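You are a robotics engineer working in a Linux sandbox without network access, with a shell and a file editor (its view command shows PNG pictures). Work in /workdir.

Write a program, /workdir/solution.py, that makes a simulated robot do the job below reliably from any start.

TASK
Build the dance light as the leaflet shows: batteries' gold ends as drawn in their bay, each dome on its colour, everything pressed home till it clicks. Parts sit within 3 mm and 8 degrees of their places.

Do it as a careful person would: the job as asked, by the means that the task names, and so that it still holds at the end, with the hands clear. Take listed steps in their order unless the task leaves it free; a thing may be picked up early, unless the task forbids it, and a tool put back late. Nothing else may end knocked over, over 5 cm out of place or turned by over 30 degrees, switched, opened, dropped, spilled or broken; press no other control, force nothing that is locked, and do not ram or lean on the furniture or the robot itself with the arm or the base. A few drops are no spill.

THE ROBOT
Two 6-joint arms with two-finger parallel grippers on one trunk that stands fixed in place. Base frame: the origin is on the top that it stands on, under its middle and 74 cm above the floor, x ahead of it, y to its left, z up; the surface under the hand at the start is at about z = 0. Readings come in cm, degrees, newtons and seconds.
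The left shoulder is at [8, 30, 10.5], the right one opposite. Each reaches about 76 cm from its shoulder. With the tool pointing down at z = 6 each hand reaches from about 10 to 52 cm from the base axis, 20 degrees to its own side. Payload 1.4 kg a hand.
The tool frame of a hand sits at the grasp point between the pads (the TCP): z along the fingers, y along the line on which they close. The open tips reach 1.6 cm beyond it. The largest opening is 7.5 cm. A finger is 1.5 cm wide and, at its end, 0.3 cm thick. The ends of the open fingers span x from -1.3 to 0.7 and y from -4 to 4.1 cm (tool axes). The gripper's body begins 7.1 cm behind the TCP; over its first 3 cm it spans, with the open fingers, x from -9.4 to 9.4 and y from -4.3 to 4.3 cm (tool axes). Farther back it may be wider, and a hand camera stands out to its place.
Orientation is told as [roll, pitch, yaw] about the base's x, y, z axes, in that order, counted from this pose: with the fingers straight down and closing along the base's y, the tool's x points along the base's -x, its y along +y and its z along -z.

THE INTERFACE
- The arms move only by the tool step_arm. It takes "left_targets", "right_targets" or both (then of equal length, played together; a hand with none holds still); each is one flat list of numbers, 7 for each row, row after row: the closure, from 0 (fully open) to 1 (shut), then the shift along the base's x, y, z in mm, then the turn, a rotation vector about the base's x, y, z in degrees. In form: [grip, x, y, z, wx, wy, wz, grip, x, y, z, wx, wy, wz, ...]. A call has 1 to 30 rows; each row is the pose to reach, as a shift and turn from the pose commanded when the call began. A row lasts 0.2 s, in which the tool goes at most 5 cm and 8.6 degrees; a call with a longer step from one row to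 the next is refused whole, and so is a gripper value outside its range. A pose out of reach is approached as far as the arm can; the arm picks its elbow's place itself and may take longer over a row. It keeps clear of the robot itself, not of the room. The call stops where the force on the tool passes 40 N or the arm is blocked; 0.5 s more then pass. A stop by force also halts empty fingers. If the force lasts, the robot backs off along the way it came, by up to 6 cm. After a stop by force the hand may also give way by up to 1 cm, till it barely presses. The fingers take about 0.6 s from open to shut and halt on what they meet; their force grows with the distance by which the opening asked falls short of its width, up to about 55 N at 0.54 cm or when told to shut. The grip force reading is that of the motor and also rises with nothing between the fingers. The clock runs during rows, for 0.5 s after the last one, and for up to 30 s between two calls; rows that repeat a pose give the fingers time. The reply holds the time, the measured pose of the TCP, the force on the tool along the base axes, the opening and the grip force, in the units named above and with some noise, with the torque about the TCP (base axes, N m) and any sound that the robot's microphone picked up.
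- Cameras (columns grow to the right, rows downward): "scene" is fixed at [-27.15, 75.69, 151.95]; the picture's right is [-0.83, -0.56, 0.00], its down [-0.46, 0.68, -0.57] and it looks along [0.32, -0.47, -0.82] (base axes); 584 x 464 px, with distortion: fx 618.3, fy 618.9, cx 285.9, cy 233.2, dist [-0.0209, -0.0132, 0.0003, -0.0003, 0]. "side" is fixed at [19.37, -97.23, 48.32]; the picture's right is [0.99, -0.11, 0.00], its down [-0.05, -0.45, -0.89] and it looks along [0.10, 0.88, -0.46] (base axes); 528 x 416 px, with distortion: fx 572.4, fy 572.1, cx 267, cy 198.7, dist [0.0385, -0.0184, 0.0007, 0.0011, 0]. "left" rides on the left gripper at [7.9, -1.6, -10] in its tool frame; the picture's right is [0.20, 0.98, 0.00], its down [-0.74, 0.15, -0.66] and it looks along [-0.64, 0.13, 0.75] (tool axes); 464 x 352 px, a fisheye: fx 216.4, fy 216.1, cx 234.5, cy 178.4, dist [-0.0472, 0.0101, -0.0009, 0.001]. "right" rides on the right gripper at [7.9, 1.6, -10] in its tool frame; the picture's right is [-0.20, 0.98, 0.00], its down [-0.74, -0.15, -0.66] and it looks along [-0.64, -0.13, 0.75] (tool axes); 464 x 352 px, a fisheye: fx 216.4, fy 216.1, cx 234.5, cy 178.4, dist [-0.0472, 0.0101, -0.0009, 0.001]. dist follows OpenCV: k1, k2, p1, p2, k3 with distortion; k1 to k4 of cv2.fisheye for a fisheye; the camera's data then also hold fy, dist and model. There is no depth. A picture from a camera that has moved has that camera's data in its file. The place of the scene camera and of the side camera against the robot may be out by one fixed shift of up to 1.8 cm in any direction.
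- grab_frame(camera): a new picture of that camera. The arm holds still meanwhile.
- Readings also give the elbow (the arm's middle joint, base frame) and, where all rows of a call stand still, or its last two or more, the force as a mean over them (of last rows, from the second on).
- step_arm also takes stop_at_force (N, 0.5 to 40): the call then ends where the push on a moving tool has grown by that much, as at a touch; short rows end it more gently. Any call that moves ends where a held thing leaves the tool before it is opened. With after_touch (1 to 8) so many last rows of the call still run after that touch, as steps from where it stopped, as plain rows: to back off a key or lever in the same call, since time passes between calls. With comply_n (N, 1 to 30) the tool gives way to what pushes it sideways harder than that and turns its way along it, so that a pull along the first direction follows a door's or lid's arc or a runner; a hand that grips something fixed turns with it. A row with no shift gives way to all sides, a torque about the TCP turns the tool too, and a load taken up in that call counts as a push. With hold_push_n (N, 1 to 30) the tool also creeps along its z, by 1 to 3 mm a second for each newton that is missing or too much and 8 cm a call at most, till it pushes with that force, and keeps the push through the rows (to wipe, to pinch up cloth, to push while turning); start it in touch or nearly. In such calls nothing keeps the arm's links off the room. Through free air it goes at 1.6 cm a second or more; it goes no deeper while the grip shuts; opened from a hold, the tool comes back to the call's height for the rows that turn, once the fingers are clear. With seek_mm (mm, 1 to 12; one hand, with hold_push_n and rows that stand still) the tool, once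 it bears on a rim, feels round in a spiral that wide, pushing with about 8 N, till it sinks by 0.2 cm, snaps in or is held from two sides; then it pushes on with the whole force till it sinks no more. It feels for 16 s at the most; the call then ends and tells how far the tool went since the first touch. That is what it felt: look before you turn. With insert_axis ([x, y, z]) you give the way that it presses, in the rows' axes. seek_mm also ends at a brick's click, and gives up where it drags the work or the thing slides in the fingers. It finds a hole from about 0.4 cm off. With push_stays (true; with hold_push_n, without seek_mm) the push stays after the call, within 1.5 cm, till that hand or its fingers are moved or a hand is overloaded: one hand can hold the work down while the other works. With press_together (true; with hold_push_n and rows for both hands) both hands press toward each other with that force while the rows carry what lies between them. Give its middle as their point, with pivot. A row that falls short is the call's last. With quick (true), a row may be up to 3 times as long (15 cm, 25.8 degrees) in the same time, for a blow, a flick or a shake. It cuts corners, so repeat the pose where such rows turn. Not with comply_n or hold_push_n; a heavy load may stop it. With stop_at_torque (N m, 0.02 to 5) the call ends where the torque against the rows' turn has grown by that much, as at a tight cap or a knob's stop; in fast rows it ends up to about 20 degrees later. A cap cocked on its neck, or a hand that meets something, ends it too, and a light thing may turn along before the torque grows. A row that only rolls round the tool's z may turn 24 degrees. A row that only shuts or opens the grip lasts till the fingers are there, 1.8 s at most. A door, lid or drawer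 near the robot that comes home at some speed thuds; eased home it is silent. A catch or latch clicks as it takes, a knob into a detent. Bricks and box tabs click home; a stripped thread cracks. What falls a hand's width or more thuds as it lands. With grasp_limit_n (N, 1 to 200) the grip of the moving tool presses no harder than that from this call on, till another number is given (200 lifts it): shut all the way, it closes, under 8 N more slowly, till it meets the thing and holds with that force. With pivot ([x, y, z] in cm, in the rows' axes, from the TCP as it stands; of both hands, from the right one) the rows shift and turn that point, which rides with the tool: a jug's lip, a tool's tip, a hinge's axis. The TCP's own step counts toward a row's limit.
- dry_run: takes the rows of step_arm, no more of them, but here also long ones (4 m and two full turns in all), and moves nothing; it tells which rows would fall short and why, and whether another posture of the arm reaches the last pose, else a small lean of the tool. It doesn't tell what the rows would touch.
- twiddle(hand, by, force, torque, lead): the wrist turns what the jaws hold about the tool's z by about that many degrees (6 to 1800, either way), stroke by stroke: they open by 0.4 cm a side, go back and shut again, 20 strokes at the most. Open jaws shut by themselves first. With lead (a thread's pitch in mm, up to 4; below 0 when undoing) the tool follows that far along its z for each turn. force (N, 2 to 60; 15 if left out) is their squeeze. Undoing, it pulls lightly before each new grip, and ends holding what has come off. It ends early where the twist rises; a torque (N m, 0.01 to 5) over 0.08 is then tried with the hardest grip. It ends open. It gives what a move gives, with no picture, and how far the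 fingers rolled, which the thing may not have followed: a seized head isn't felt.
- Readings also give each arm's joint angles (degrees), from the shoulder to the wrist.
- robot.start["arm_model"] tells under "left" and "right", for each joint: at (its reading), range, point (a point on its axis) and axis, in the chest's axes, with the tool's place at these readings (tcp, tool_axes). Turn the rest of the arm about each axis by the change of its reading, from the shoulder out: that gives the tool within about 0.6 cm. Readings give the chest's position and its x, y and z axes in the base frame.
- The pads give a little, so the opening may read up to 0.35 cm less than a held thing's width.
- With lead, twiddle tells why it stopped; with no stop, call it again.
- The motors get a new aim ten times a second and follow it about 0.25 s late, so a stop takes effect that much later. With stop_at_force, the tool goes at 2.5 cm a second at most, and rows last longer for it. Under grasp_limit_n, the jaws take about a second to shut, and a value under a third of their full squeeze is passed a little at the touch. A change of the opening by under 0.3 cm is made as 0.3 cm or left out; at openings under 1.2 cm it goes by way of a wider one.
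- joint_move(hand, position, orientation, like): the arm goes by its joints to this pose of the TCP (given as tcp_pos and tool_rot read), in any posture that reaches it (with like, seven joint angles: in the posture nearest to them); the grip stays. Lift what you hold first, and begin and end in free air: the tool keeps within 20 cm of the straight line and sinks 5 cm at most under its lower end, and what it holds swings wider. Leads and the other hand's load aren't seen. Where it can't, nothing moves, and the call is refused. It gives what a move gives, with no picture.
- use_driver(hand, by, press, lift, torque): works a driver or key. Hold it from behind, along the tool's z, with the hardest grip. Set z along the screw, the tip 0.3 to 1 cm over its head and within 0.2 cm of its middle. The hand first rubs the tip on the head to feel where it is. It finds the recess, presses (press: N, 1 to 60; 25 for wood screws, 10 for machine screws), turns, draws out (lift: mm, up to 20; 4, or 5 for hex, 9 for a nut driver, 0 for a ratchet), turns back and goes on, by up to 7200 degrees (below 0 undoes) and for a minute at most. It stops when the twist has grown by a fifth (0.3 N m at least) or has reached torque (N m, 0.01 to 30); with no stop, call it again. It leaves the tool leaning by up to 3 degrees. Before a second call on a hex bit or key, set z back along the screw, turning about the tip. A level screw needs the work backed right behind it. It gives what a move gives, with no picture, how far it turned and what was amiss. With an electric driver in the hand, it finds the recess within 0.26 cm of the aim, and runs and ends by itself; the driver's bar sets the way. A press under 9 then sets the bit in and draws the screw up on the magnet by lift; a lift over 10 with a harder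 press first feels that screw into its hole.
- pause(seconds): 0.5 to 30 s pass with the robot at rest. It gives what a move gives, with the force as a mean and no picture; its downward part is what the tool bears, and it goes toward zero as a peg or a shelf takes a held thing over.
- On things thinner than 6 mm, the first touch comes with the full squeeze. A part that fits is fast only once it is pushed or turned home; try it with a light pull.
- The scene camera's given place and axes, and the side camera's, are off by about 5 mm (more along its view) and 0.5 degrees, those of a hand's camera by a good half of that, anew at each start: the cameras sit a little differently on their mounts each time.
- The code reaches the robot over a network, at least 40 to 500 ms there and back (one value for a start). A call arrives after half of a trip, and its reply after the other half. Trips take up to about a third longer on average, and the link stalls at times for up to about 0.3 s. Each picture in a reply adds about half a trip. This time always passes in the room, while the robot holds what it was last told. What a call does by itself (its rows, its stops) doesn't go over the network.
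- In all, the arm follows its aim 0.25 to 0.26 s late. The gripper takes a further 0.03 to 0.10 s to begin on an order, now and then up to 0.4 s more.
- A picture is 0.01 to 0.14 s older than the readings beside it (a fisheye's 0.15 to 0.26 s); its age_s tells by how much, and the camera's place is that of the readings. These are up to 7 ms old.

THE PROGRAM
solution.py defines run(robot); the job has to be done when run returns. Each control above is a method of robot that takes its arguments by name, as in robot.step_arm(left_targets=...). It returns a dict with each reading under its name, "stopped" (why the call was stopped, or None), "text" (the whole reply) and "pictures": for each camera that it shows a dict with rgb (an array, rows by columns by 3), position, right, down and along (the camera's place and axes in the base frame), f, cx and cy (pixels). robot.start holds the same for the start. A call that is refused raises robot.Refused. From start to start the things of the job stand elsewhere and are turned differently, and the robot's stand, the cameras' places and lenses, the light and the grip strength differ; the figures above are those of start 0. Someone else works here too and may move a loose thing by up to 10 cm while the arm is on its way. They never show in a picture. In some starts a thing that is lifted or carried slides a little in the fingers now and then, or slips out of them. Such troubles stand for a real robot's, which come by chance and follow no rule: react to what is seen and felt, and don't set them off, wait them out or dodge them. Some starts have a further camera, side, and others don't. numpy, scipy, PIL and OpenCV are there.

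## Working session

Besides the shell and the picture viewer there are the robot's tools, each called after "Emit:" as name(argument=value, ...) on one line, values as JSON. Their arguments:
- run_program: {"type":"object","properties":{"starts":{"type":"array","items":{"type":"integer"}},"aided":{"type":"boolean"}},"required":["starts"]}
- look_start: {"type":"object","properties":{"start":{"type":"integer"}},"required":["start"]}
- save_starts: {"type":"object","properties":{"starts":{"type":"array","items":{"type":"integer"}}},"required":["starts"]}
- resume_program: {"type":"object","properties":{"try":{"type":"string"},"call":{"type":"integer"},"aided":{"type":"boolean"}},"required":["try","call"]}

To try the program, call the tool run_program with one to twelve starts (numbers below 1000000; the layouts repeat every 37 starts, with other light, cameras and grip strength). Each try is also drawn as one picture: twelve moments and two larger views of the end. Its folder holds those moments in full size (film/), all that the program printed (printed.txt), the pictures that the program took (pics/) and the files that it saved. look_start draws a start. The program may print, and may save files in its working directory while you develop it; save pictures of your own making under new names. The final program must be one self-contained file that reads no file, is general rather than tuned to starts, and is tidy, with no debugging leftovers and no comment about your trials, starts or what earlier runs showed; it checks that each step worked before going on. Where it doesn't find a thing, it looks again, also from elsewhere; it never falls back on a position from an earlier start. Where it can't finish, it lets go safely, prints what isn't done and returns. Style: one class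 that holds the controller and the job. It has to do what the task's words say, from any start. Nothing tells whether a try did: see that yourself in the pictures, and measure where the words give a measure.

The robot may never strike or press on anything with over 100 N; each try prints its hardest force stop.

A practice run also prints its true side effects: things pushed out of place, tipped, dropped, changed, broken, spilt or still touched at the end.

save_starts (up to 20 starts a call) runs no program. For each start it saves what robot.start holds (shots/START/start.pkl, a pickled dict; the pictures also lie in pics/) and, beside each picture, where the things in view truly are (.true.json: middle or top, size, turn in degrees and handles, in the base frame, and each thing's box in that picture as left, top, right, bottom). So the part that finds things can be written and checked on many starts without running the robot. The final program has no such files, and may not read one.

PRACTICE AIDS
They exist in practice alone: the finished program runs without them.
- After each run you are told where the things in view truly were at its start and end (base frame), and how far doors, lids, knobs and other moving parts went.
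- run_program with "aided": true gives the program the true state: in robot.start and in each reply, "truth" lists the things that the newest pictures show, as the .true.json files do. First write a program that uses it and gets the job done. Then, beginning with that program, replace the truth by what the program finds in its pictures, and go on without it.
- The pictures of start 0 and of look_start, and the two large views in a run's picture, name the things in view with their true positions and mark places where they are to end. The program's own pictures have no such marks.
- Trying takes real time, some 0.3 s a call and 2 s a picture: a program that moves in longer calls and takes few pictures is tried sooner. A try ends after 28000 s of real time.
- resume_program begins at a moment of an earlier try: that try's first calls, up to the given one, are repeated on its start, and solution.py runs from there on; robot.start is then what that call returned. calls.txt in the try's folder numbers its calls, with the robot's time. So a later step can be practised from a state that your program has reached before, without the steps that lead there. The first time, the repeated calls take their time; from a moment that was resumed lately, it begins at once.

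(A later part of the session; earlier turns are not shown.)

```bash
cd /workdir; cat src/k_control.py
```

```text
# ---------------------------------------------------------------- the controller and the job

HOVER = 2.5  # how high over a part the hand begins to move straight
RELEASE_GAP = 0.7  # how much wider than a part the fingers are opened to let it go
GRIP_FORCE, NIP_FORCE = 45, 20
FLEX = 0.016  # how far the hand seems to sink for each newton that it presses with
SQUEEZE, MOST_SQUEEZE = 0.25, 1.0  # how far the fingers may have to push their way in, as a rule and at need
RELAY_COST, GOOD_ENOUGH = 2.5, 6.5  # what putting a part down on its way costs, and the score at which no plan needs that
ATTEMPTS, PATIENCE = 14, 12000  # how often a step is tried, and for how many seconds the job
PICTURE_AGE = 0.35  # a picture shows the past, so the arm has to have been at rest for so long
# The way of the cover's low corner: how far it is from its place, its height, the share of the tilt, and the yaw.
HOOKING = np.array([(0.3, 0.9, 1, 0), (0.3, 0.45, 1, 0), (0.3, 0.2, 1, 0), (0.3, 0, 1, 0), (0.3, 0, 1, 0), (0, 0, 1, 0),
                    (-0.25, 0, 1, 0), (-0.5, 0, 1, 0), (-0.5, 0, 1, 1.5), (-0.5, 0, 0.8, -1.5), (-0.5, 0, 0.6, 1.5),
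                    (-0.5, 0, 0.4, -1.5), (-0.5, 0, 0.2, 0.8), (-0.5, 0, 0, -0.8), (-0.5, 0, 0, 1.5), (-0.5, 0, 0, 0),
                    (-0.5, 0, 0, -1.5), (-0.25, 0, 0, 0), (0, 0, 0, 0), (0, 0, 0, 0)])
# Till the room has been seen, the hands stay high and no farther ahead than they are at the start.
UNSEEN_ROOM = Record(solids=[box(shift(63, 0, 15), (15, 70, 15)), box(shift(30, 0, 4), (25, 70, 5))])


def leaflet():
    """The stages of the job in their order, each with its steps; how the batteries lie is left to be seen."""
    def stage(kind, seats, colours=(None,) * 6):
        return [Record(kind=kind, colour=colour, seat=seat, built=True, attempts=0) for seat, colour in zip(seats, colours)]
    return [stage('battery', [None, None]), stage('cover', [shift(BAY[0], 0, 3.6)]), stage('bulb', shift(SOCKETS + 0.65 * Z)),
            stage('dome', shift(SOCKETS), HUES), stage('knob', [shift(SHAFT)]), stage('spindle', [shift(HUB + 1.2 * Z)]),
            stage('ball', [shift(HUB + 10.55 * Z)])]


def is_covered(part, parts):
    """Whether a part that is built in has another built in over it."""
    lid = {'battery': 'cover', 'bulb': 'dome'}.get(part.kind)
    return any(other.built and other.kind == lid and norm((other.seat - part.seat)[:2, 3]) < 3 for other in parts)


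def is_parked(arm):
    return np.abs(arm.q - PARKED).max() < 5


def roominess(gap):
    """What a gap between the hand and the things round it is worth."""
    return 6 * np.minimum(gap, 0.4) + np.minimum(gap, 1.5) + 20 * np.minimum(gap - 0.05, 0)


class Setback(Exception):
    """A step did not work out and has to be begun again."""


class NoWay(Setback):
    """The arm cannot get to where it is wanted."""


class DanceLight:

    def __init__(self, robot):
        self.robot = robot
        self.arms = [Record(name=name, side=side, errors=slice(first, first + 17), grip=0.0, held=None,
                            greys=np.ones((1, 3)), play=FRICTION.copy(), slack=np.zeros(6), motors=None)
                     for name, side, first in (('left', 1, 0), ('right', -1, 17))]
        self.room, self.wood, self.parts = UNSEEN_ROOM, [], []
        self.read(robot.start)
        for arm in self.arms:
            arm.command = arm.motors.copy()
            picture = robot.start['pictures'].get(arm.name) or self.grab(arm.name)
            arm.seat = invert(links(arm.side, arm.motors)[6]) @ camera_pose(picture)
        self.state = np.zeros(37)  # the errors of both arms, then x, y and yaw of the base
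        self.state[34] = 30
        self.covariance = np.diag(np.r_[ARM_SPREAD, ARM_SPREAD, 5, 5, 20] ** 2)
        self.mistakes = []  # the parts that a closer look did not bear out
        self.failures = []  # the poses of the tool at which taking or pressing a part went wrong
        self.squeeze = SQUEEZE
        self.stages, self.surveys = leaflet(), 0
        self.random = np.random.default_rng(0)

    # ---- readings

    def read(self, reply):
        self.reply = reply
        for arm in self.arms:
            pose = shift(reply[arm.name + '_tcp_pos'])
            pose[:3, :3] = Rotation.from_euler('xyz', reply[arm.name + '_tool_rot'], degrees=True).as_matrix()
            motors = solve_joints(arm.side, pose @ DOWN)
            told = np.delete(reply[arm.name + '_joint angles'], 2)
            if not np.all(np.abs(motors - told) < 0.5):
                motors = told
            if arm.motors is not None:
                arm.slack = np.clip(arm.slack + motors - arm.motors, -BACKLASH, BACKLASH)
            arm.motors, arm.q = motors, motors - arm.slack
            arm.width = reply[arm.name + '_gripper_width']
            arm.force = np.array(reply[arm.name + '_ft_force'])
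        self.listen(reply)

    def listen(self, reply):
        """Keeps track of which parts are fast: a snap is a part going home, a pop is one coming loose."""
        def how_far(part):
            return min(norm(middle_of(part.kind, self.place_of(part)) - self.tool(arm)[:3, 3]) for arm in self.arms)
        for sound in re.findall('snap|pop', reply.get('heard') or ''):
            held = [arm.held for arm in self.arms if arm.held]
            built = sorted((part for part in self.parts if part.built and not is_covered(part, self.parts)), key=how_far)
            for part in [part for part in held + built if part.fast == (sound == 'pop')][:1]:
                part.fast = sound == 'snap'
                self.note(sound, part.kind, part.colour)

    def grab(self, camera):
        reply = self.robot.grab_frame(camera=camera)
        self.listen(reply)
        return reply['pictures'][camera]

    def other(self, arm):
        return self.arms[arm is self.arms[0]]

    def tool(self, arm, q=None):
        return true_tool(arm.side, self.state[arm.errors], arm.q if q is None else q)

    def postures(self, arm, tool):
        return readings_for(arm.side, self.state[arm.errors], tool)

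    def camera_seat(self, arm):
        return arm.seat @ twist(self.state[arm.errors][11:])

    @property
    def kit(self):
        return kit_pose(self.state[34:])

    def look(self, arm):
        """A picture from the hand's camera, with the hand itself marked as hiding the room."""
        time.sleep(PICTURE_AGE)
        view = make_view(self.grab(arm.name))
        view.tool = self.tool(arm)
        view.pose = view.tool @ self.camera_seat(arm)
        arm.lens = mask_hand(view, arm.width)
        arm.greys = np.vstack([arm.greys, table_greys(arm.lens)])[:1500]
        arm.lens.cast = np.median(arm.greys, 0).astype(np.float32)
        return arm.lens

    # ---- moving

    def send(self, arm, commands, **options):
        """Plays joint commands as rows of the tool's pose; False if the arm was stopped."""
        commands = np.clip(commands, *(LIMITS + [1.5, -1.5]).T)
        poses = links(arm.side, np.vstack([arm.command, commands]))[6]
        rows = np.c_[np.full(len(commands), arm.grip), 10 * (poses[1:, :3, 3] - poses[0, :3, 3]),
                     untwist(poses[1:] @ invert(poses[0]))[:, 3:]]
        self.read(self.robot.step_arm(**{arm.name + '_targets': rows.ravel().tolist()}, **options))
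        arm.command = arm.motors.copy() if self.reply['stopped'] else commands[-1]
        if 'out of reach' in self.reply['text']:
            self.anchor(arm, arm.motors)
            raise NoWay('the %s arm fell short' % arm.name)
        return not self.reply['stopped']

    def anchor(self, arm, q):
        """Makes sure of what the arm is commanded, by a move by joints to a posture that it all but has."""
        tool, arm.command = links(arm.side, q)[6], q.copy()
        self.read(self.robot.joint_move(hand=arm.name, position=tool[:3, 3].tolist(), like=np.insert(q, 2, 0).tolist(),
                                        orientation=Rotation.from_matrix((tool @ DOWN)[:3, :3]).as_euler('xyz', True).tolist()))

    def drive(self, arm, corners, pace=4.5, **options):
        """Plays joint commands along straight stretches, no more than pace cm a row."""
        fine = np.vstack([arm.command, corners])
        fine = np.vstack([np.linspace(a, b, 2 + int(np.abs(b - a).max()))[1:] for a, b in zip(fine, fine[1:])])
        poses = links(arm.side, np.vstack([arm.command, fine]))[6]
        effort = np.cumsum(np.maximum(norm(np.diff(poses[:, :3, 3], axis=0)) / pace,
                                      norm(untwist(poses[1:] @ invert(poses[:-1]))[:, 3:]) / 8.2) + 1e-6)
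        marks = np.linspace(0, effort[-1], 2 + int(effort[-1]))[1:]
        commands = np.stack([np.interp(marks, np.r_[0, effort], np.r_[a, b]) for a, b in zip(arm.command, fine.T)], 1)
        return all(self.send(arm, commands[first:first + 20], **options) for first in range(0, len(commands), 20))

    def lead(self, arm, path):
        """Commands that run ahead of a path of postures by what friction and backlash hold the joints back."""
        commands, at, ahead, play = [], arm.q, arm.command - arm.q, arm.play + BACKLASH
        for q in path:
            moving, way = np.abs(q - at) > 0.03, np.sign(q - at)
            needed = play * np.interp(np.abs(q - at), (0.1, 0.8), (0.7, 1))
            ahead = np.where(moving, way * np.clip(way * ahead, needed, play + 0.3), np.clip(ahead, -play - 0.3, play + 0.3))
            at = np.where(moving, q, at)
            commands.append(at + ahead)
        return np.array(commands)

    def follow(self, arm, path, pace=4.5):
        if not self.drive(arm, self.lead(arm, path), pace):
            raise Setback('the %s arm was stopped: %s' % (arm.name, self.reply['stopped']))

    def solids(self, ignore=None):
        """All that stands on the table."""
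        loose = [part for part in self.parts if part is not ignore and all(part is not arm.held for arm in self.arms)]
        return (self.room.solids + self.wood + kit_solids(self.kit)
                + [solid for part in loose for solid in part_solids(part.kind, self.place_of(part))])

    def own_gap(self, arm, q, balls, now=False):
        """How far the hand and the forearm are from the robot itself: now, or once the other arm has made way."""
        other, frames = self.other(arm), links(arm.side, q)
        solids = ROBOT_FEET + arm_solids(other.side, other.q if now or other.held else PARKED)
        return np.min([clearance(apply(frames[6], balls[:, :3]), balls[:, 3], solids), clearance(*arm_balls(arm.side, q), [TRUNK]),
                       clearance(apply(invert(frames[1]) @ frames[6], balls[:, :3]), balls[:, 3], [UPPER_ARM_SOLID])], 0)

    def gap(self, arm, q, balls=None, ignore=None, sag=0.0, now=False):
        """How far the arm is from everything else at each posture; its hand is as it is now unless given as balls."""
        other = self.other(arm)
        if balls is None:
            load = apply(arm.held.grasp, skin(arm.held.kind, 8)) if arm.held else np.zeros((0, 3))
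            balls = np.vstack([hand_balls(arm.side, arm.width), np.c_[load, np.zeros(len(load))]])
        middles, radii = arm_balls(arm.side, q + self.state[arm.errors][:6])
        points = np.concatenate([apply(self.tool(arm, q), balls[:, :3]), middles], 1) - sag * Z
        gaps = [clearance(points, np.r_[balls[:, 3], radii], self.solids(ignore) + [TABLE]), self.own_gap(arm, q, balls, now)]
        if now or other.held:
            gaps.append(clearance(middles, radii, arm_solids(other.side, other.q)))
        return np.min(gaps, 0)

    def route(self, arm, goal, berth=2.0):
        """The corners of a way to a posture that gives everything a wide berth, or else a narrower one."""
        def is_clear(a, b):
            path = np.linspace(a, b, 3 + int(np.abs(b - a).max() / 2))
            away = np.abs(path[:, None] - [arm.q, goal]).max(2)
            return np.all(self.gap(arm, path, now=True) > np.minimum((ends - 0.25 + 0.06 * away).min(1), berth))

        def ways_out(q):
            tool = self.tool(arm, q)
            lifted = [shift(0, 0, rise) @ tool @ shift(0, 0, -back) for rise, back in ((4, 0), (2, 5), (10, 0), (6, 9))]
            folded = [q + share * (PARKED - q) * [0, 1, 1, 0, 0, 0] for share in (0.3, 0.6, 1)]
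            return [[q]] + [[q, via] for via in list(self.postures(arm, np.array(lifted))) + folded
                            if joint_margin(via) > 0 and is_clear(q, via)]

        def length(way):
            return (20 + np.abs(np.diff(way, axis=0)).max(1)).sum()
        ends = self.gap(arm, np.array([arm.q, goal]), now=True)
        if is_clear(arm.q, goal):
            return [goal]
        trees = ways_out(arm.q), ways_out(goal)
        pairs = [(first, last) for first in trees[0] for last in trees[1]]
        for _ in range(200):
            for first, last in sorted(pairs, key=lambda pair: length(pair[0] + pair[1][::-1])):
                if is_clear(first[-1], last[-1]):
                    way, corners = first + last[::-1], []
                    while len(way) > 1:
                        way = way[next((k for k in range(len(way) - 1, 1, -1) if is_clear(way[0], way[k])), 1):]
                        corners.append(way[0])
                    return corners
            target = self.random.uniform([-70, -40, 40, -30, 40, -110], [90, 50, 140, 85, 140, 110])
            nearest = [min(tree, key=lambda way: norm(way[-1] - target)) for tree in trees]
            steps = [way[-1] + (target - way[-1]) * min(1, 35 / norm(target - way[-1])) for way in nearest]
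            pairs = []
            for k, (way, step) in enumerate(zip(nearest, steps)):
                if is_clear(way[-1], step):
                    trees[k].append(way + [step])
                    pair = [trees[k][-1], min(trees[1 - k], key=lambda other: norm(other[-1] - step))]
                    pairs.append(pair[::1 - 2 * k])
        if berth > 1:
            return self.route(arm, goal, 0.8)
        raise NoWay('no clear way for the %s arm' % arm.name)

    def travel(self, arm, goal):
        other = self.other(arm)
        if np.isnan(goal).any():
            raise NoWay('the %s arm is too short' % arm.name)
        if goal is not PARKED and not other.held and not is_parked(other):
            self.park(other)
        for corner in self.route(arm, goal):
            self.follow(arm, [corner], 3.0 if arm.held else 4.5)

    def park(self, arm):
        self.travel(arm, PARKED)
        self.anchor(arm, PARKED)

    def line(self, arm, tool):
        """The postures that lead the tool along a straight line."""
        start = self.tool(arm)
        count = 2 + int(norm(tool[:3, 3] - start[:3, 3]))
        path = self.postures(arm, between(start, tool, np.linspace(0, 1, count)[1:]))
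        if np.isnan(path).any():
            raise Setback('out of reach')
        return np.clip(path, *LIMITS.T)

    def glide(self, arm, tool, pace=1.0):
        self.follow(arm, self.line(arm, tool), pace)

    def settle(self, arm, tool, point, tolerance, most):
        """Nudges the joints till a point in the tool's axes rests where it would at the pose."""
        for _ in range(most):
            if norm((apply(self.tool(arm), point) - apply(tool, point)) / tolerance) < 1:
                break
            self.glide(arm, tool, 0.15)

    def press(self, arm, tool, point, force, way=()):
        """Aims the tool at a pose and winds the soft joints up so far that it bears down on the point with the force."""
        q = self.line(arm, tool)[-1]
        wound = wind_up(arm.side, q, point, force)
        wound *= min(1, MOST_WIND_UP / (np.abs(wound).max() + 1e-9))
        last = q + np.clip(10 * wound, -1, 1) * (arm.play + BACKLASH) + wound
        self.drive(arm, list(self.lead(arm, way)) + [last], 0.2 + force / 25 if force else 0.8)

    def set_grip(self, arm, width, **options):
        arm.grip = float(np.clip(1 - width / OPENING, 0, 1))
        self.send(arm, np.tile(arm.command, (2, 1)), **options)

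    # ---- looking

    def viewpoints(self, arm, target, reach, steepest=35, count=1500, gap=2.5):
        """Postures from which the camera sees the target clear of the fingers, at most so far from straight down."""
        random = self.random
        slant, azimuth = steepest * np.sqrt(random.uniform(0, 1, count)), random.uniform(-180, 180, count)
        sight = turn(2, azimuth) @ turn(1, 180 - slant) @ turn(2, random.uniform(-180, 180, count))
        tools = (shift(target) @ sight @ shift(0, 0, -reach) @ turn(1, random.uniform(10, 24, count))
                 @ shift(-arm.seat[:3, 3]))
        q = self.postures(arm, tools)
        q = q[joint_margin(q) > 5][:250]
        return q[self.gap(arm, q) > gap] if len(q) else q

    def survey(self, arm, spots, reach=32, most=8):
        """Takes pictures till each of the spots on the table has been seen twice from near and above."""
        targets = spots[self.random.integers(0, len(spots), 30)]
        choices = np.vstack([self.viewpoints(arm, target, reach, 40, 60) for target in targets])
        cameras = self.tool(arm, choices) @ self.camera_seat(arm)
        away = cameras[:, None, :3, 3] - spots
        worth = np.clip(2.2 - norm(away) / reach, 0, 1) * np.clip((60 - angle_between(away, Z)) / 25, 0, 1)
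        worth *= is_free(arm.lens, project(moved(arm.lens, np.eye(4)), apply(invert(cameras), spots)))
        wanted, chosen = np.full(len(spots), 1.8), []
        while len(choices) and len(chosen) < most:
            gain = np.minimum(worth, wanted).dot(wanted)
            if gain.max() < 0.04 * len(spots):
                break
            chosen.append(choices[gain.argmax()])
            wanted = np.maximum(wanted - worth[gain.argmax()], 0)
            worth[norm(cameras[:, :3, 3] - cameras[gain.argmax(), :3, 3]) < 0.3 * reach] = 0
        return list(self.tour(arm, chosen))

    def tour(self, arm, postures):
        """Yields a picture from each of the postures that the arm can get to."""
        while postures:
            postures.sort(key=lambda q: np.abs(q - arm.q).max())
            try:
                self.travel(arm, postures.pop(0))
            except NoWay:
                continue
            yield self.look(arm)

    def sight_kit(self, arm, view):
        """Learns from a picture of the base where it stands and how the arm is truly built.

        Gives the pose that the base has for this arm in this posture, or None if the picture does not show it.
        """
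        domed = [part.colour for part in self.parts if part.kind == 'dome' and part.built]
        solids = kit_solids(np.eye(4))[4:]
        solids += [solid for part in self.parts if part.built for solid in part_solids(part.kind, part.seat)]
        if arm.held:
            solids += part_solids(arm.held.kind, invert(self.kit) @ view.tool @ arm.held.grasp)
        kit, matches = find_kit(view, domed)
        if kit is not None:
            fit = fit_discs(view, align_to_spots(view, kit, matches, domed), solids)
        else:
            kit, fit = self.kit, fit_discs(view, invert(self.kit) @ view.pose, solids)
        if not fit:
            return None
        camera, spread = fit

        def misfit(state):
            errors = state[arm.errors]
            expected = invert(kit_pose(state[34:])) @ true_tool(arm.side, errors, arm.q) @ arm.seat @ twist(errors[11:])
            return untwist(shift(-HUB) @ expected @ invert(camera) @ shift(HUB))
        noise = spread + np.diag(ARM_NOISE ** 2)
        slope, miss = jacobian(misfit, self.state), misfit(self.state)
        if miss @ np.linalg.solve(slope @ self.covariance @ slope.T + noise, miss) > 40 or self.covariance[36, 36] > 99:
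            self.forget_kit(5, 20)
            self.state[34:] = *apply(kit, HUB)[:2], heading(kit[:3, 0])
        state = self.state
        for _ in range(3):
            slope = jacobian(misfit, state)
            gain = self.covariance @ slope.T @ np.linalg.inv(slope @ self.covariance @ slope.T + noise)
            state = self.state - gain @ (misfit(state) + slope @ (self.state - state))
        self.state, self.covariance = state, self.covariance - gain @ slope @ self.covariance
        self.note('kit', arm.name, miss, misfit(state), state[34:], np.sqrt(np.diag(spread)))
        leeway = np.diag((3 * ARM_NOISE) ** 2)
        return self.kit @ about_hub(leeway @ np.linalg.solve(leeway + spread, misfit(state)))

    def forget_kit(self, shifted, turned):
        """Allows for the base having been moved by about so much."""
        self.covariance[34:, 34:] += np.diag([shifted, shifted, turned]) ** 2

    def find_base(self, arm):
        """Looks for the base from above, first where it is thought to be and then round about."""
        hub = apply(self.kit, HUB)
        for target in np.vstack([hub, hub, hub + circle(12, 0, 5), [(25, y, TOP) for y in (0, 25, -25)]]):
            choices = self.viewpoints(arm, target, 26 if arm.held is None else 30)
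            if len(choices):
                self.travel(arm, choices[np.abs(choices - arm.q).max(1).argmin()])
                if self.sight_kit(arm, self.look(arm)) is not None:
                    return
        raise Setback('the base is not to be seen')

    def calibrate(self, arm):
        """Looks at the base from postures that differ as much as may be."""
        self.find_base(arm)
        hub = apply(self.kit, HUB)
        choices = np.vstack([self.viewpoints(arm, hub, reach, 50) for reach in (15, 20, 25)])
        chosen = [arm.q]
        for _ in range(7):
            apart = norm((choices[:, None] - chosen) * [1, 1, 1, 1, 1, 0.7]).min(1)
            chosen.append(choices[apart.argmax()])
        for view in self.tour(arm, chosen[1:]):
            self.sight_kit(arm, view)

    def take_stock(self):
        """Looks over the whole table to learn what stands where; every other time from nearer by."""
        self.surveys += 1
        reach = 32 if self.surveys % 2 else 27
        spots = np.stack(combinations(np.arange(10, 70, 3.0), np.arange(-63, 64, 3.0), [0]), 1)
        if self.room is not UNSEEN_ROOM:
            spots = spots[at_cells(self.room.open, spots) > 0.5]
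        views = []
        for arm in self.arms:
            far = norm((spots - SHOULDER * [1, arm.side, 1])[:, :2])
            views += self.survey(arm, spots[(spots[:, 1] * arm.side > -3) & (far > 7) & (far < REACH)], reach, int(8200 / reach ** 2))
            self.find_base(arm)
        self.park(arm)
        for view in views:
            blank_out(view, apply(self.kit, KIT_SIZE * np.stack(combinations((-1, 0, 1), (-1, 0, 1), (0, 1)), 1)), 1)
        covered = room_round([box(self.kit, KIT_SIZE)], 1) < 0
        if self.room is UNSEEN_ROOM:
            self.room = map_room(views, covered) or UNSEEN_ROOM
            if self.room is UNSEEN_ROOM:
                raise Setback('the mats and the leaflet are not to be seen')
        built, known = ([part for part in self.parts if part.built == state] for state in (True, False))
        guesses = find_parts(views, self.room, ~covered)
        if self.surveys > 1 and sum(part.fit > 0 for part in choose_parts(built, guesses)) + len(built) < sum(map(len, self.stages)):
            guesses += self.search_base(built, covered)
        for part in guesses:
            part.fit -= 0.15 * sum(norm((other.pose - part.pose)[:3, 3]) < 2 for other in alike(self.mistakes, part))
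        for part in known:
            part.fit = min(part.fit - 0.1, -0.05)
        loose = choose_parts(built, guesses + known)
        self.parts, self.wood = built + loose, find_wood(views, self.room, loose)
        self.note('stock', [(part.kind, part.colour, round(part.fit, 2), middle_of(part.kind, part.pose)) for part in loose])

    def deck(self):
        """The blocks of the base on which a part may come to lie."""
        shut = any(part.built and part.kind == 'cover' for part in self.parts)
        return kit_solids(self.kit)[:4] + [box(self.kit, (*KIT_SIZE[:2], TOP if shut else BAY[2]))]

    def search_base(self, built, covered):
        """Guesses at loose parts on the base itself."""
        spots = apply(self.kit, KIT_SIZE * np.stack(combinations(np.linspace(-1, 1, 7), np.linspace(-1, 1, 5), [1]), 1))
        arm = self.arms[int(self.kit[1, 3] < 0)]
        views = self.survey(arm, spots, 24, 4)
        self.park(arm)
        taken = [solid for part in built if part.kind != 'cover' for solid in part_solids(part.kind, self.place_of(part))]
        room = Record(floors=self.deck(), tall=self.room.tall, open=np.ones_like(covered))
        guesses = find_parts(views, room, covered & (room_round(taken + self.room.tall, TOP + 1.2) > 0.3)) if views else []
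        for part in guesses:
            part.fit -= 0.1
        return guesses

    def note(self, *what):
        pass
```

```bash
cd /workdir; cat src/m_plan.py src/p_job.py
```

```text
    # ---- planning

    def place_of(self, part):
        for arm in self.arms:
            if arm.held is part:
                return self.tool(arm) @ part.grasp
        return self.kit @ part.seat if part.built else part.pose

    def rate(self, arm, part, tools, grip, goal=None):
        """How good each pose of the tool is for taking or leaving a part, or for pressing it home at a goal."""
        shape, tools = tools.shape[:-2], tools.reshape(-1, 4, 4)
        score = np.full(len(tools), -np.inf)
        slant = angle_between(tools[:, :3, :3] @ arm.seat[:3, 3], Z)
        able = np.flatnonzero((tools[:, 2, 2] < 0.35) & (np.abs(tools[:, 2, 1]) < 0.55) & ((slant < 62) | (goal is None)))
        q = self.postures(arm, tools[able])
        able, q = able[joint_margin(q) > 2], q[joint_margin(q) > 2]
        margin = np.minimum(joint_margin(q), joint_margin(self.postures(arm, shift(0, 0, HOVER) @ tools[able])))
        if len(able):
            width = grip.opening if goal is None else min(grip.opening, grip.width + RELEASE_GAP)
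            balls = hand_balls(arm.side, width, width - grip.width, 0.9).copy()
            if goal is not None:  # the part will not sit in the fingers quite as planned
                balls[:, 3] += 0.03 * np.clip(norm(balls[:, :3]) - 2, 0, 12)
            gap = self.gap(arm, q, balls, part, sag=0.15 * (goal is not None))
            ease = roominess(gap) + np.minimum(margin, 12) / 6 - 8 * np.abs(tools[able, 2, 1])
            ease += 3 * np.minimum(self.own_gap(arm, q, hand_balls(arm.side, width)) - 1.5, 0)
            ease -= np.maximum(65 - q[:, 2], 0) / (20 if goal is None else 7) + np.maximum(np.abs(q[:, 0]) - 85, 0) / 12
            for failure in self.failures:
                ease -= 1.5 * np.exp(-(norm((tools[able] - failure)[:, :3].reshape(-1, 12) * np.tile([4, 4, 4, 0.6], 3))) ** 2 / 2)
            if goal is not None:
                wound = wind_up(arm.side, q, goal[:3, 3], 22)
                ease -= np.abs(wound).max(1) / 12 + np.maximum(np.abs(wound).max(1) - MOST_WIND_UP, 0) / 2
                ease -= np.maximum(slant[able] - 40, 0) / 8 + 20 * (joint_margin(q + wound) < 0)
                ease += 8 * np.minimum(self.own_gap(arm, q + wound, hand_balls(arm.side, width)), 0)
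            score[able] = np.where((gap > -self.squeeze) & (margin > 1), ease, -np.inf)
        return score.reshape(shape)

    def options(self, arm, part, pose, holds, grip, home=False):
        """For each way to hold the part at a pose, the best pose of the tool and its score."""
        level = pose if part.kind == 'cover' else frame(pose[:3, 3], pose[:3, 2])
        tools = level @ spins(part.kind) @ holds[:, None]
        scores = self.rate(arm, part, tools, grip, pose if home else None)
        return tools[np.arange(len(holds)), scores.argmax(1)], scores.max(1)

    def ends(self, part, pose, arms, home=False, starts=None):
        """The options of each arm and grip for one end of a part's way; only those that are usable at the other, if given."""
        def usable(holds, key):
            return holds if starts is None else np.where(starts[key][1][:, None, None] > starts[key][1].max() - 12, holds, np.nan)
        return {(arm.name, k): self.options(arm, part, pose, usable(grip.holds, (arm.name, k)), grip, home)
                for arm in arms for k, grip in enumerate(grips(part.kind)) if grip.firm or not home}

    def carry(self, part, starts, finishes):
        """The best way to carry a part in one grasp, from the options at both ends."""
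        plans = []
        for name, k in sorted(starts.keys() & finishes.keys()):
            grip, (takes, taking), (leaves, leaving) = grips(part.kind)[k], starts[name, k], finishes[name, k]
            best = (taking + leaving + grip.merit).argmax()
            plans.append(Record(arm=self.arms[name == 'right'], grip=grip, height=grip.heights[best], rest=None,
                                take=takes[best], leave=leaves[best], taking=taking[best],
                                score=taking[best] + leaving[best] + grip.merit[best]))
        return max(plans, key=lambda plan: plan.score)

    def free_spots(self, part):
        """Places with room all round on the table or a mat."""
        places = np.stack(combinations(np.arange(12, 48, 2.0), np.arange(-50, 51, 2.0)), 1)
        spots = np.c_[places, ground(self.room.floors, places)]
        size = 6.5 if part.kind in ('ball', 'cover', 'spindle') else 4.5
        around = spots[:, None] + np.vstack([circle(size, 0, 12), circle(size / 2, 0, 7), circle(0, 0, 1)])
        even = (ground(self.room.floors, around) == spots[:, 2:]) & (at_cells(mean_over(self.room.open, (9, 9)), around) > 0.7)
        return spots[even.all(1) & (clearance(around + 0.5 * Z, np.zeros(20), self.solids(part) + ROBOT_FEET) > 0.45)]

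    def rests(self, part, homes, stride):
        """Poses in which to lay or stand a part, with how well it can be carried home from each; the best first."""
        kind, spots, rests = KINDS[part.kind], self.random.permutation(self.free_spots(part))[:50], []
        ways = [resting_poses(part.kind, 30)[len(kind.stands):]]
        ways += [shift(0, 0, kind.foot) @ turn(2, np.arange(0, 180, 30))] if kind.foot is not None else []
        for resting in ways if len(spots) else ():
            poses = (shift(spots)[:, None] @ resting).reshape(-1, 4, 4)
            worth = np.full(len(poses), -np.inf)
            for (name, k), (_, leaving) in homes.items():
                arm, grip = self.arms[name == 'right'], grips(part.kind)[k]
                holds, balls = turn(2, [0, 180]) @ grip.holds[:, None], hand_balls(arm.side, grip.opening)
                over_table = (apply(resting[0] @ holds, balls[:, :3])[..., 2] - balls[:, 3]).min(2).max(1)
                hope = leaving + grip.merit + roominess(over_table)
                order = np.argsort(-hope)
                usable = order[np.sort(np.unique(grip.leans[order], return_index=True)[1])][:10]
                scores = self.rate(arm, part, poses[:, None, None] @ holds[usable], grip).max(2)
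                worth = np.maximum(worth, (scores + (leaving + grip.merit)[usable]).max(1))
            order = np.argsort(-worth)[:np.isfinite(worth).sum()]
            rests += [(worth[k], poses[k]) for k in np.r_[order[:4], order[4:40:4], order[40::stride]]]
        return sorted(rests, key=lambda rest: -rest[0])

    def plan(self, part, arms):
        """How to carry a part home, or else to a rest from where that is easier."""
        starts, homes = self.ends(part, part.pose, arms), self.ends(part, self.kit @ part.seat, self.arms, True)
        best = self.carry(part, starts, homes)
        if part.kind == 'bulb' and 0.14 < abs(part.pose[2, 2]) < 0.97:  # it is too small for its tilt to be seen well
            best.score -= 5
        ideal = max((leaving + grips(part.kind)[k].merit).max() for (_, k), (_, leaving) in homes.items())
        if best.score < min(ideal + 4 - RELAY_COST, GOOD_ENOUGH):
            for worth, pose in self.rests(part, homes, 40):
                if worth - RELAY_COST > best.score + 0.3:
                    plan = self.carry(part, starts, self.ends(part, pose, arms, starts=starts))
                    if np.isfinite(plan.score):
                        plan.rest, plan.score = pose, min(plan.score + 1 - min(plan.taking, 0), worth) - RELAY_COST
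                        best = max(best, plan, key=lambda plan: plan.score)
        if not np.isfinite(best.score):
            best.arm = min(arms, key=lambda arm: -arm.side * part.pose[1, 3])
        return best

    def easiest(self, steps):
        """Of the steps that may come next and the loose parts for them, a pair that is easy now but may not stay so."""
        def worth(pair):
            step, part = pair
            now, last = (max(self.carry(part, starts[id(part)], options[id(step)]).score, -9) for options in (homes, crowded))
            return now + 0.8 * (now - last) - 3 * step.attempts
        pairs = [(step, part) for step in steps for part in alike(self.parts, step) if not part.built]
        if not pairs:
            raise Setback('no %s is to be found' % steps[0].kind)
        if len(pairs) == 1:
            return pairs[0]
        starts = {id(part): part for _, part in pairs}
        starts = {key: self.ends(part, part.pose, self.arms) for key, part in starts.items()}
        homes = {id(step): self.ends(step, self.kit @ step.seat, self.arms, True) for step in steps}
        self.parts, parts = self.parts + steps, self.parts
        crowded = {id(step): self.ends(step, self.kit @ step.seat, self.arms, True) for step in steps}
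        self.parts = parts
        return max(pairs, key=worth)
    # ---- the job

    def get_ready(self):
        for arm in self.arms:
            self.follow(arm, [PARKED])
        for arm in self.arms:
            self.calibrate(arm)

    def battery_seats(self):
        """The poses of the batteries, as they are drawn on the floor of their bay."""
        arm, sides = self.arms[int(apply(self.kit, BAY)[1] < 0)], np.zeros(2)
        for reach in (22, 25, 28) * 2:
            for view in self.tour(arm, list(self.viewpoints(arm, apply(self.kit, BAY), reach, 25, 3000)[:1])):
                if self.sight_kit(arm, view) is not None:
                    sides += [gold_side(view, self.kit, seat) for seat in BATTERY_SEATS]
            self.note('gold', sides)
            if np.abs(sides).min() > 0.2:
                return [frame([BAY[0], seat, 2.1], side * Y) for seat, side in zip(BATTERY_SEATS, sides)]
        raise Setback('the drawing in the battery bay cannot be made out')

    def recover(self):
        """Frees the hands after a setback and takes the arms out of the way."""
        for arm in self.arms:
            if arm.held and arm.held.fast:
                self.let_go(arm, built=True)
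            if arm.held:
                self.set_grip(arm, 0)
                if self.is_held(arm):
                    self.put_aside(arm)
                else:
                    self.parts = [part for part in self.parts if part is not arm.held]
                    self.let_go(arm)
        for arm in sorted(self.arms, key=lambda arm: -np.abs(arm.q - PARKED).max()):
            self.park(arm)

    def persist(self, action):
        """Tries an action till it has worked."""
        for attempt in range(ATTEMPTS):
            try:
                if attempt:
                    self.recover()
                return action()
            except Exception as setback:  # also a refused call, or a picture that makes no sense
                print('Setback: %s' % setback)
        raise Setback('gave up')

    def steps_left(self):
        """For each stage that is not complete, the steps that are still to do."""
        stages = [[step for step in steps if not any(part.fast and part.seat is step.seat for part in self.parts)]
                  for steps in self.stages]
        return [steps for steps in stages if steps]

    def do_one(self):
        """Does one of the steps that may come next."""
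        if self.unfastened():
            return self.fasten(self.unfastened()[0])
        for steps in self.steps_left()[:1]:
            if len([part for part in self.parts if part.kind == steps[0].kind and not part.built]) < len(steps):
                self.take_stock()
            step, part = self.easiest(steps)
            self.note('=====', step.kind, step.colour, step.seat[:3, 3], part.pose[:3, 3])
            step.attempts, part.seat = step.attempts + 1, step.seat
            self.build_in(part)

    def prepare(self):
        self.persist(self.get_ready)
        self.persist(self.take_stock)
        for step, seat in zip(self.stages[0], self.persist(self.battery_seats)):
            step.seat = seat

    def build(self):
        """Does the steps of the leaflet in their order; within a stage the order is free."""
        try:
            self.prepare()
            while self.steps_left() and self.reply['time'] < PATIENCE:
                self.persist(self.do_one)
        except Setback:
            pass
        self.stand_clear()
        left = [' '.join(filter(None, (step.colour, step.kind))) for steps in self.steps_left() for step in steps]
        print('Not done: ' + ', '.join(left) if left else 'The dance light is built.')

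    def stand_clear(self):
        """Ends with empty hands, away from the work."""
        try:
            self.persist(self.recover)
        except Setback:
            for arm in self.arms:
                self.set_grip(arm, OPENING)


def run(robot):
    DanceLight(robot).build()
```

```bash
cd /workdir; cat src/n_handle.py
```

```text
    # ---- handling a part

    def inspect(self, arm, part):
        """Looks closely at a loose part, from as many sides as it takes to be sure how it lies."""
        middle, views = middle_of(part.kind, part.pose), []
        reach = 22 if part.kind in ('ball', 'cover') else 16
        choices = np.vstack([self.viewpoints(arm, middle, reach + more, 48, 2000, 1.5) for more in (0, 5, 11)])
        sights = (self.tool(arm, choices) @ arm.seat)[:, :3, 3] - middle
        cost, apart, fit = 2 * angle_between(sights, Z) + 10 * norm(sights), np.full(len(choices), 45.0), -1
        for _ in range(min(5, len(choices))):
            best = (cost + np.abs(choices - arm.q).max(1) - 7 * np.minimum(apart, 35 + 5 * len(views))).argmin()
            apart = np.minimum(apart, angle_between(sights, sights[best]))
            views += self.tour(arm, [choices[best]])
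            if len(views) >= 2 + (part.kind in ('knob', 'ball', 'spindle')):
                pose, fit, lead = locate_closely(views, part, levels_near(self.room.floors + self.deck(), middle))
                self.note('inspect', len(views), middle_of(part.kind, pose) - middle, pose[:3, 2], fit, lead)
                if fit > KINDS[part.kind].least + 0.2 and lead > 0.1 or fit < KINDS[part.kind].least - 0.15 or len(views) > 3:
                    break
        if fit < KINDS[part.kind].least:
            self.doubt(part)
            raise Setback('the %s is not where it was seen' % part.kind)
        part.pose = pose

    def doubt(self, part):
        """Forgets a part, so that it is looked for anew."""
        self.mistakes.append(part)
        self.parts = [other for other in self.parts if other is not part]

    def resight(self, views, part, pose, axes, spread, sways=(0,)):
        """Where a part is, and how well it fits there, going by pictures that are all taken from about one side."""
        poses = axes @ turn(1, np.array(sways)) @ invert(axes) @ pose
        rough = scan(views, part, poses, 0.6, 0.08, middle_of(part.kind, pose) - views[-1].pose[:3, 3], 0.15)[0]
        pose = refine(views, part.kind, rough, rough @ invert(pose) @ axes, spread, (0.15, 0.1, 0.1))
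        return pose, match(views, part.kind, pose)

    def pick(self, part, plan):
        """Takes hold of a part, with a last look at it from just above."""
        arm, middle, take = plan.arm, middle_of(part.kind, part.pose), plan.take
        self.set_grip(arm, plan.grip.opening)
        self.travel(arm, self.postures(arm, shift(0, 0, HOVER) @ take))
        view = mask_hand(self.look(arm), arm.width + 0.2, 0)
        if not hidden(view, middle[None] + 0.5 * Z, self.solids(part), 0.3)[0]:
            pose, fit = self.resight([view], part, part.pose, shift(middle), [0.15, 0.15, 0.1, 0.5, 0.5, 1.5])
            self.note('hover', middle_of(part.kind, pose) - middle, fit, looks_right([view], part, pose))
            if fit + looks_right([view], part, pose) < -0.05:
                raise Setback('the %s is no longer under the hand' % part.kind)
            if fit > 0.35 + 0.1 * (part.kind == 'ball'):
                take, part.pose = pose @ invert(part.pose) @ take, pose
        self.glide(arm, shift(0, 0, 0.7) @ take)
        self.glide(arm, take, 0.25)
        self.settle(arm, take, FINGER_TIP * Z, [0.13, 0.13, 0.16], 3)
        self.set_grip(arm, 0, grasp_limit_n=GRIP_FORCE if plan.grip.firm else NIP_FORCE)
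        if plan.grip.width == NIP_WIDTH:
            self.nip_deeper(arm)
        grasp = invert(self.tool(arm)) @ part.pose
        pinch = apply(grasp, plan.height * Z)
        arm.held, part.grip, part.pinch, part.grasp = part, plan.grip, pinch * [1, 0, 1], shift(0, -pinch[1], 0) @ grasp
        part.built = False
        self.note('shut', arm.width, pinch)
        if not self.is_held(arm) or plan.grip.firm and arm.width < plan.grip.width - 0.25:
            self.let_go(arm)
            raise Setback('the fingers missed the %s' % part.kind)

    def nip_deeper(self, arm):
        """Goes deeper over the ball's globe till the opening shows that the fingertips have enough of it."""
        for _ in range(2):
            if NIP_WIDTH - 1.3 < arm.width < NIP_WIDTH - 0.12:
                now, wanted = np.sqrt(BALL_LYING ** 2 - (np.array([arm.width, NIP_WIDTH]) + 0.15) ** 2 / 4)
                self.note('nip', arm.width, now - wanted)
                self.set_grip(arm, OPENING)
                self.glide(arm, self.tool(arm) @ shift(0, 0, min(now - wanted, 0.7)), 0.15)
                self.set_grip(arm, 0)

    def lift(self, arm):
        self.glide(arm, shift(0, 0, 1) @ self.tool(arm), 0.4)
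        self.glide(arm, shift(0, 0, HOVER - 0.5) @ self.tool(arm))

    def is_held(self, arm):
        grip = arm.held.grip
        return grip.play[0] < arm.width - grip.width < grip.play[1]

    def see_held(self, arm, views, sways=(0,)):
        """Learns from pictures how the part sits in the fingers."""
        part, tool = arm.held, self.tool(arm)
        if not self.is_held(arm):
            raise Setback('the %s has slipped' % part.kind)
        views = [mask_hand(view, arm.width + 0.3, 0) for view in views]
        for view in views:
            view.pose, view.plain = tool @ invert(view.tool) @ view.pose, False
        before = tool @ part.grasp
        pose, fit = self.resight(views, part, before, tool @ shift(part.pinch), [0.1, 0.1, 0.1, 0.7, 1.5, 0.7], sways)
        part.grasp = invert(tool) @ pose
        self.note('held', apply(pose, KINDS[part.kind].nose * Z) - apply(before, KINDS[part.kind].nose * Z),
                  angle_between(pose[:3, 2], before[:3, 2]), fit, arm.width)

    def see_ball(self, arm, goal):
        """Learns how the ball hangs over the spindle, with the other hand's camera looking on from the side."""
        other, spindle = self.other(arm), next(part for part in self.parts if part.kind == 'spindle')
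        if is_parked(other):
            target = goal[:3, 3] - 2 * Z
            choices = np.vstack([self.viewpoints(other, target, reach, 88, 5000) for reach in (20, 24, 28, 33)])
            sights = (self.tool(other, choices) @ other.seat)[:, :3, 3] - target
            cost = 2 * np.abs(angle_between(sights, Z) - 78) - 90 * np.abs(unit(sights) @ self.tool(arm)[:3, 1]) + 2 * norm(sights)
            view = next((view for q in choices[np.argsort(cost)[:4]] for view in self.tour(other, [q])), None)
            if view is None:
                return
            place = goal @ invert(arm.held.seat) @ spindle.seat
            seen, fit = self.resight([view], spindle, place, place, [0.1, 0.1, 0.1, 0.05, 0.05, 0.05])
            self.note('spindle', (seen - place)[:3, 3], fit, view.pose[:3, 3] - goal[:3, 3], self.tool(arm)[:3, 1])
            other.correction = place @ invert(seen) if fit > 0.3 else np.eye(4)
        else:
            view = self.look(other)
        view.pose, view.field, view.tool = other.correction @ view.pose, view.free, self.tool(arm)
        self.see_held(arm, [self.look(arm), view], np.arange(-26, 27, 2))

    def holding_at(self, arm, goal, like):
        """The tool's pose, near another, that puts the held part at a goal."""
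        part = arm.held
        return nearest_twin(part.kind, goal, like @ part.grasp) @ invert(part.grasp)

    def bring_over(self, arm, leave):
        """Holds the part over its seat and looks at both; gives the seat's pose and the tool's pose there."""
        part, checked = arm.held, False
        for _ in range(4):
            goal = self.kit @ part.seat
            above = shift(0, 0, KINDS[part.kind].clear + 1.5) @ self.holding_at(arm, goal, leave)
            aside = shift(2.5 * unit(self.kit[:3, :3] @ (HUB - part.seat[:3, 3] + 0.1 * X) * [1, 1, 0]) + 1.5 * Z) @ above
            q = self.postures(arm, np.array([aside, shift(0, 0, 1.5) @ above, above]))
            q = q[joint_margin(q) > 0]
            if not len(q):
                raise NoWay('the place of the %s is out of reach' % part.kind)
            self.travel(arm, q[np.minimum(self.gap(arm, q), 1.0).argmax()])
            self.forget_kit(0.05, 0.15)
            views = [self.look(arm)]
            kit = self.sight_kit(arm, views[0])
            if kit is None and not checked:
                self.find_base(arm)
                checked = True
            elif norm((self.kit @ part.seat - goal)[:3, 3]) < 1:
                self.glide(arm, above)
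                views.append(self.look(arm))
                kit = next(kit for kit in (self.sight_kit(arm, views[1]), kit, self.kit) if kit is not None)
                self.see_held(arm, views)
                goal = kit @ part.seat
                if part.kind == 'ball':
                    self.see_ball(arm, goal)
                tool = self.holding_at(arm, goal, leave)
                if joint_margin(self.postures(arm, tool)) > -1:
                    return goal, tool
            (leave,), (score,) = self.options(arm, part, self.kit @ part.seat, invert(part.grasp)[None], part.grip, True)
            if not score > -3:
                break
        raise Setback('the %s cannot be brought over its place in this grasp' % part.kind)

    def press_home(self, arm, point, forces):
        """Presses the held part down where it is, harder and harder till it clicks, and eases off without pulling."""
        tool, sunk = self.tool(arm), 0.1
        for force in forces:
            if not arm.held.fast:
                self.press(arm, tool, point, force)
                sunk = max(0.1, (tool - self.tool(arm))[2, 3] - FLEX * force)
                self.note('press', force, (self.tool(arm) - tool)[:3, 3], arm.force, arm.held.fast, self.reply['stopped'])
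        self.press(arm, shift(0, 0, -sunk) @ tool, point, 0)

    def peck(self, arm, goal, tool):
        """Feels for the hole, always where it most likely is, and presses there; True once the part sits in it."""
        part, kind = arm.held, KINDS[arm.held.kind]
        nose, mouth = apply(part.grasp, kind.nose * Z), apply(goal, kind.nose * Z)
        swings = part.kind == 'ball'  # it is held so far from its nose that a touch may turn it in the fingers
        steps = np.arange(-0.72, 0.73, 0.04)
        holes = np.stack(combinations(steps, steps, steps[::2]), 1).reshape(len(steps) ** 2, -1, 3)
        watcher, grasp = arm if is_parked(self.other(arm)) else self.other(arm), part.grasp
        sight = unit(apply(self.tool(watcher), watcher.seat[:3, 3]) - mouth)
        doubt = (min(0.08 + 0.012 * norm(nose - part.pinch), 0.13) ** 2 * np.eye(3) + 0.17 ** 2 * np.outer(sight, sight)
                 + 0.08 ** 2 * np.outer(Z, Z))
        # How likely it is that the hole is at each place and depth, and that this grasp can make the part click, or cannot.
        belief = np.multiply.outer([0.9, 0.1], (1 + (holes @ np.linalg.inv(doubt) * holes).sum(-1) / 4) ** -3.5)
        places, depths = holes[:, 0] * [1, 1, 0], holes[0, :, 2]
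        nearness = np.exp(-(norm(places[:, None] - places) / kind.catch) ** 2 / 2)
        bias, presses = np.zeros(3), 0

        def miss():
            return apply(self.tool(arm), nose) - mouth

        def likely(height):
            return (1 + (height / 0.1) ** 2 / 3) ** -2
        self.glide(arm, shift(0, 0, kind.clear + 0.4) @ tool, 0.4)
        for count in range(14):
            sought = belief[int(belief[1].sum() > 0.7 * belief.sum())]
            aim = places[(nearness @ sought.sum(1)).argmax()] + Z * np.average(depths, weights=sought.sum(0))
            if count:
                self.glide(arm, shift(miss() * [1, 1, 0] + (aim[2] + kind.rim + 0.35) * Z) @ tool, 0.3)
                if swings:
                    part.grasp = grasp
                    self.see_ball(arm, goal)
                    nose, tool = apply(part.grasp, kind.nose * Z), self.holding_at(arm, goal, tool)
            seated = shift(aim - bias) @ tool
            hover = shift(0, 0, kind.rim + (0.3 if count else 0.45)) @ seated
            self.glide(arm, hover, 0.3)
            self.settle(arm, hover, nose, [0.08, 0.08, 0.27], 2)
            way = self.line(arm, shift(0, 0, kind.rim - 0.2) @ seated)
            for height in (kind.rim / 2, 0) if swings else (0,):
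                self.press(arm, shift(0, 0, height) @ seated, mouth, 2, way)
                touch, way = miss(), ()
                if touch[2] > aim[2] + height + 0.3:
                    break
            bias += 0.5 * (touch - aim) * [1, 1, 0]
            inside = 0.9 * np.exp(-(norm(places - touch * [1, 1, 0]) / (1.2 * kind.catch)) ** 3)[:, None]
            sunk = belief * inside * likely(touch[2] - depths - 0.08)
            stuck = belief * (1 - inside) * (likely(touch[2] - depths - kind.rim + 0.08) + 0.003)
            chance = sunk[0].sum() / (sunk + stuck).sum()
            self.note('peck', aim, touch, arm.force[2], chance, sunk[1].sum() / (sunk + stuck).sum())
            if not part.fast and not (-0.9 < touch[2] < kind.rim + 0.7 + 9 * (count < 2) and self.is_held(arm)):
                break
            if chance > 0.12 or part.fast:
                self.press_home(arm, mouth, (18, 25) if chance > 0.4 else (18,))
                sunk[0] *= 0.03 if chance > 0.4 else 0.2
                presses += 1
            if part.fast:
                return True
            if swings and touch[2] < aim[2] + 0.4:
                self.see_ball(arm, goal)
                if norm((self.place_of(part) - goal)[:3, 3]) < 0.55:
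                    return True
            elif sunk.sum() > 0.9 * (sunk + stuck).sum():
                return True
            belief = (sunk + stuck) / (sunk + stuck).sum()
            if presses > 3 or self.unfastened():
                break
        self.glide(arm, shift(miss() * [1, 1, 0] + (kind.clear + 1.5) * Z) @ tool, 0.5)
        return False

    def hook(self, arm, goal, tool):
        """Sets the cover into its close recess with one corner first, then presses; True once it has clicked."""
        inset, height, tilt, yaw = HOOKING.T
        for count, (x, y) in enumerate(2 * [(1, 1), (-1, -1), (1, -1), (-1, 1)]):
            corner, steep = goal @ shift(PLATE * [x, y, 0]), 1 + 0.3 * (count > 3)
            tools = (corner @ shift(-x * inset, -y * inset, height) @ turn(0, -2.7 * y * steep * tilt)
                     @ turn(1, 4.8 * x * steep * tilt) @ turn(2, yaw) @ invert(corner) @ tool)
            q = self.postures(arm, tools[1:])
            if not joint_margin(q).min() > -1 or not self.is_held(arm):
                continue
            self.glide(arm, tools[0], 0.3)
            self.settle(arm, tools[0], apply(invert(tool), corner[:3, 3]), [0.1, 0.1, 0.25], 2)
            load = np.minimum(np.arange(len(q)) / 3, 1)[:, None] * wind_up(arm.side, q[0], goal[:3, 3], 4)
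            self.send(arm, self.lead(arm, q) + load)
            self.note('hook', count, untwist(invert(goal) @ self.tool(arm) @ invert(tool) @ goal), arm.force)
            self.press_home(arm, goal[:3, 3], (18, 25))
            if arm.held.fast:
                return True
            self.glide(arm, shift(0, 0, 1.2) @ self.tool(arm), 0.4)
        return False

    def insert(self, part, plan):
        """Leaves the held part in its place, pressed home if this grasp can do that."""
        feel = self.hook if part.kind == 'cover' else self.peck
        for _ in range(3 if part.kind in ('cover', 'ball') else 2):
            if feel(plan.arm, *self.bring_over(plan.arm, plan.leave)):
                return self.let_go(plan.arm, built=True)
            if self.unfastened():
                raise Setback('a %s has come loose' % self.unfastened()[0].kind)
        raise Setback('the %s did not click home' % part.kind)

    def unfastened(self):
        return [part for part in self.parts if part.built and not part.fast]

    def fasten(self, part):
        """Takes a part that sits loose in its place in the grasp that is best for pressing, and presses it home."""
        self.find_base(self.arms[int(self.kit[1, 3] < 0)])
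        homes = self.ends(part, self.kit @ part.seat, self.arms, True)
        plan = self.carry(part, homes, homes)
        part.pose, plan.take = shift(0, 0, 0.3) @ self.kit @ part.seat, shift(0, 0, 0.3) @ plan.take
        self.note('fasten', part.kind, plan.arm.name, plan.take[:3, 2], plan.score)
        try:
            if not np.isfinite(plan.score):
                raise NoWay('there is no way to press the %s' % part.kind)
            self.pick(part, plan)
        except Setback:
            part.built = False
            self.failures.append(plan.leave)
            raise
        self.press_home(plan.arm, part.pose[:3, 3], (18, 26))
        if part.fast:
            return self.let_go(plan.arm, built=True)
        self.failures.append(plan.leave)
        self.lift(plan.arm)
        self.insert(part, plan)

    def lay_down(self, arm, rest, leave):
        part = arm.held
        tool, middle = self.holding_at(arm, rest, leave), middle_of(part.kind, rest)
        self.travel(arm, self.postures(arm, shift(0, 0, HOVER) @ tool))
        self.glide(arm, shift(0, 0, 0.5) @ tool)
        self.press(arm, tool, middle, 2)
        self.press(arm, self.tool(arm), middle, 0)
        part.pose = shift((self.tool(arm) - tool)[:3, 3] * [1, 1, 0]) @ rest
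        self.let_go(arm)

    def put_aside(self, arm):
        """Lays down what the hand holds, where it can well be taken again."""
        part = arm.held
        rests = [rest for _, rest in self.rests(part, self.ends(part, self.kit @ part.seat, self.arms, True), 3)]
        as_held = shift(0, 0, -(skin(part.kind, 8) @ (self.tool(arm) @ part.grasp)[2, :3]).min())
        as_held[:3, :3] = (self.tool(arm) @ part.grasp)[:3, :3]
        makeshifts = list(shift(self.free_spots(part)) @ as_held)
        costs = np.r_[np.linspace(0, 4, len(rests)), np.full(len(makeshifts), 14)]
        rests = np.reshape(rests + makeshifts, (-1, 1, 4, 4))
        tools = rests @ spins(part.kind) @ invert(part.grasp)
        scores = np.minimum(self.rate(arm, part, tools, part.grip), 4) - costs[:, None]
        if not np.isfinite(scores).any():
            self.squeeze = min(self.squeeze + 0.2, MOST_SQUEEZE)
            raise Setback('there is no place for the %s' % part.kind)
        rest, spin = np.unravel_index(scores.argmax(), scores.shape)
        self.failures.append(tools[rest, spin])
        self.lay_down(arm, rests[rest, 0], tools[rest, spin])

    def let_go(self, arm, built=False):
        self.set_grip(arm, arm.held.grip.width + RELEASE_GAP)
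        arm.held.built, arm.held = built, None
        self.lift(arm)

    def build_in(self, part):
        """Brings a loose part home, by way of a better place on the table if need be."""
        for _ in range(4):
            arm, pose = self.plan(part, self.arms).arm, part.pose
            self.inspect(arm, part)
            plan = self.plan(part, self.arms if angle_between(pose[:3, 2], part.pose[:3, 2]) > 40 else [arm])
            if plan.arm is not arm:
                continue
            if not np.isfinite(plan.score):
                if self.squeeze == MOST_SQUEEZE:
                    self.doubt(part)
                self.squeeze = min(self.squeeze + 0.2, MOST_SQUEEZE)
                raise Setback('there is no way to take the %s' % part.kind)
            self.note('plan', plan.arm.name, plan.rest is None or plan.rest[:3, 3], plan.score, plan.grip.width, plan.take[:3, 2], plan.leave[:3, 2],
                      self.postures(plan.arm, plan.leave))
            try:
                self.pick(part, plan)
                self.lift(plan.arm)
                self.squeeze = SQUEEZE
                if plan.rest is None:
                    return self.insert(part, plan)
                self.lay_down(plan.arm, plan.rest, plan.leave)
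            except Setback:
                self.failures += [plan.take, plan.leave]
                raise
        raise Setback('the %s could not be brought into a good grasp' % part.kind)
```

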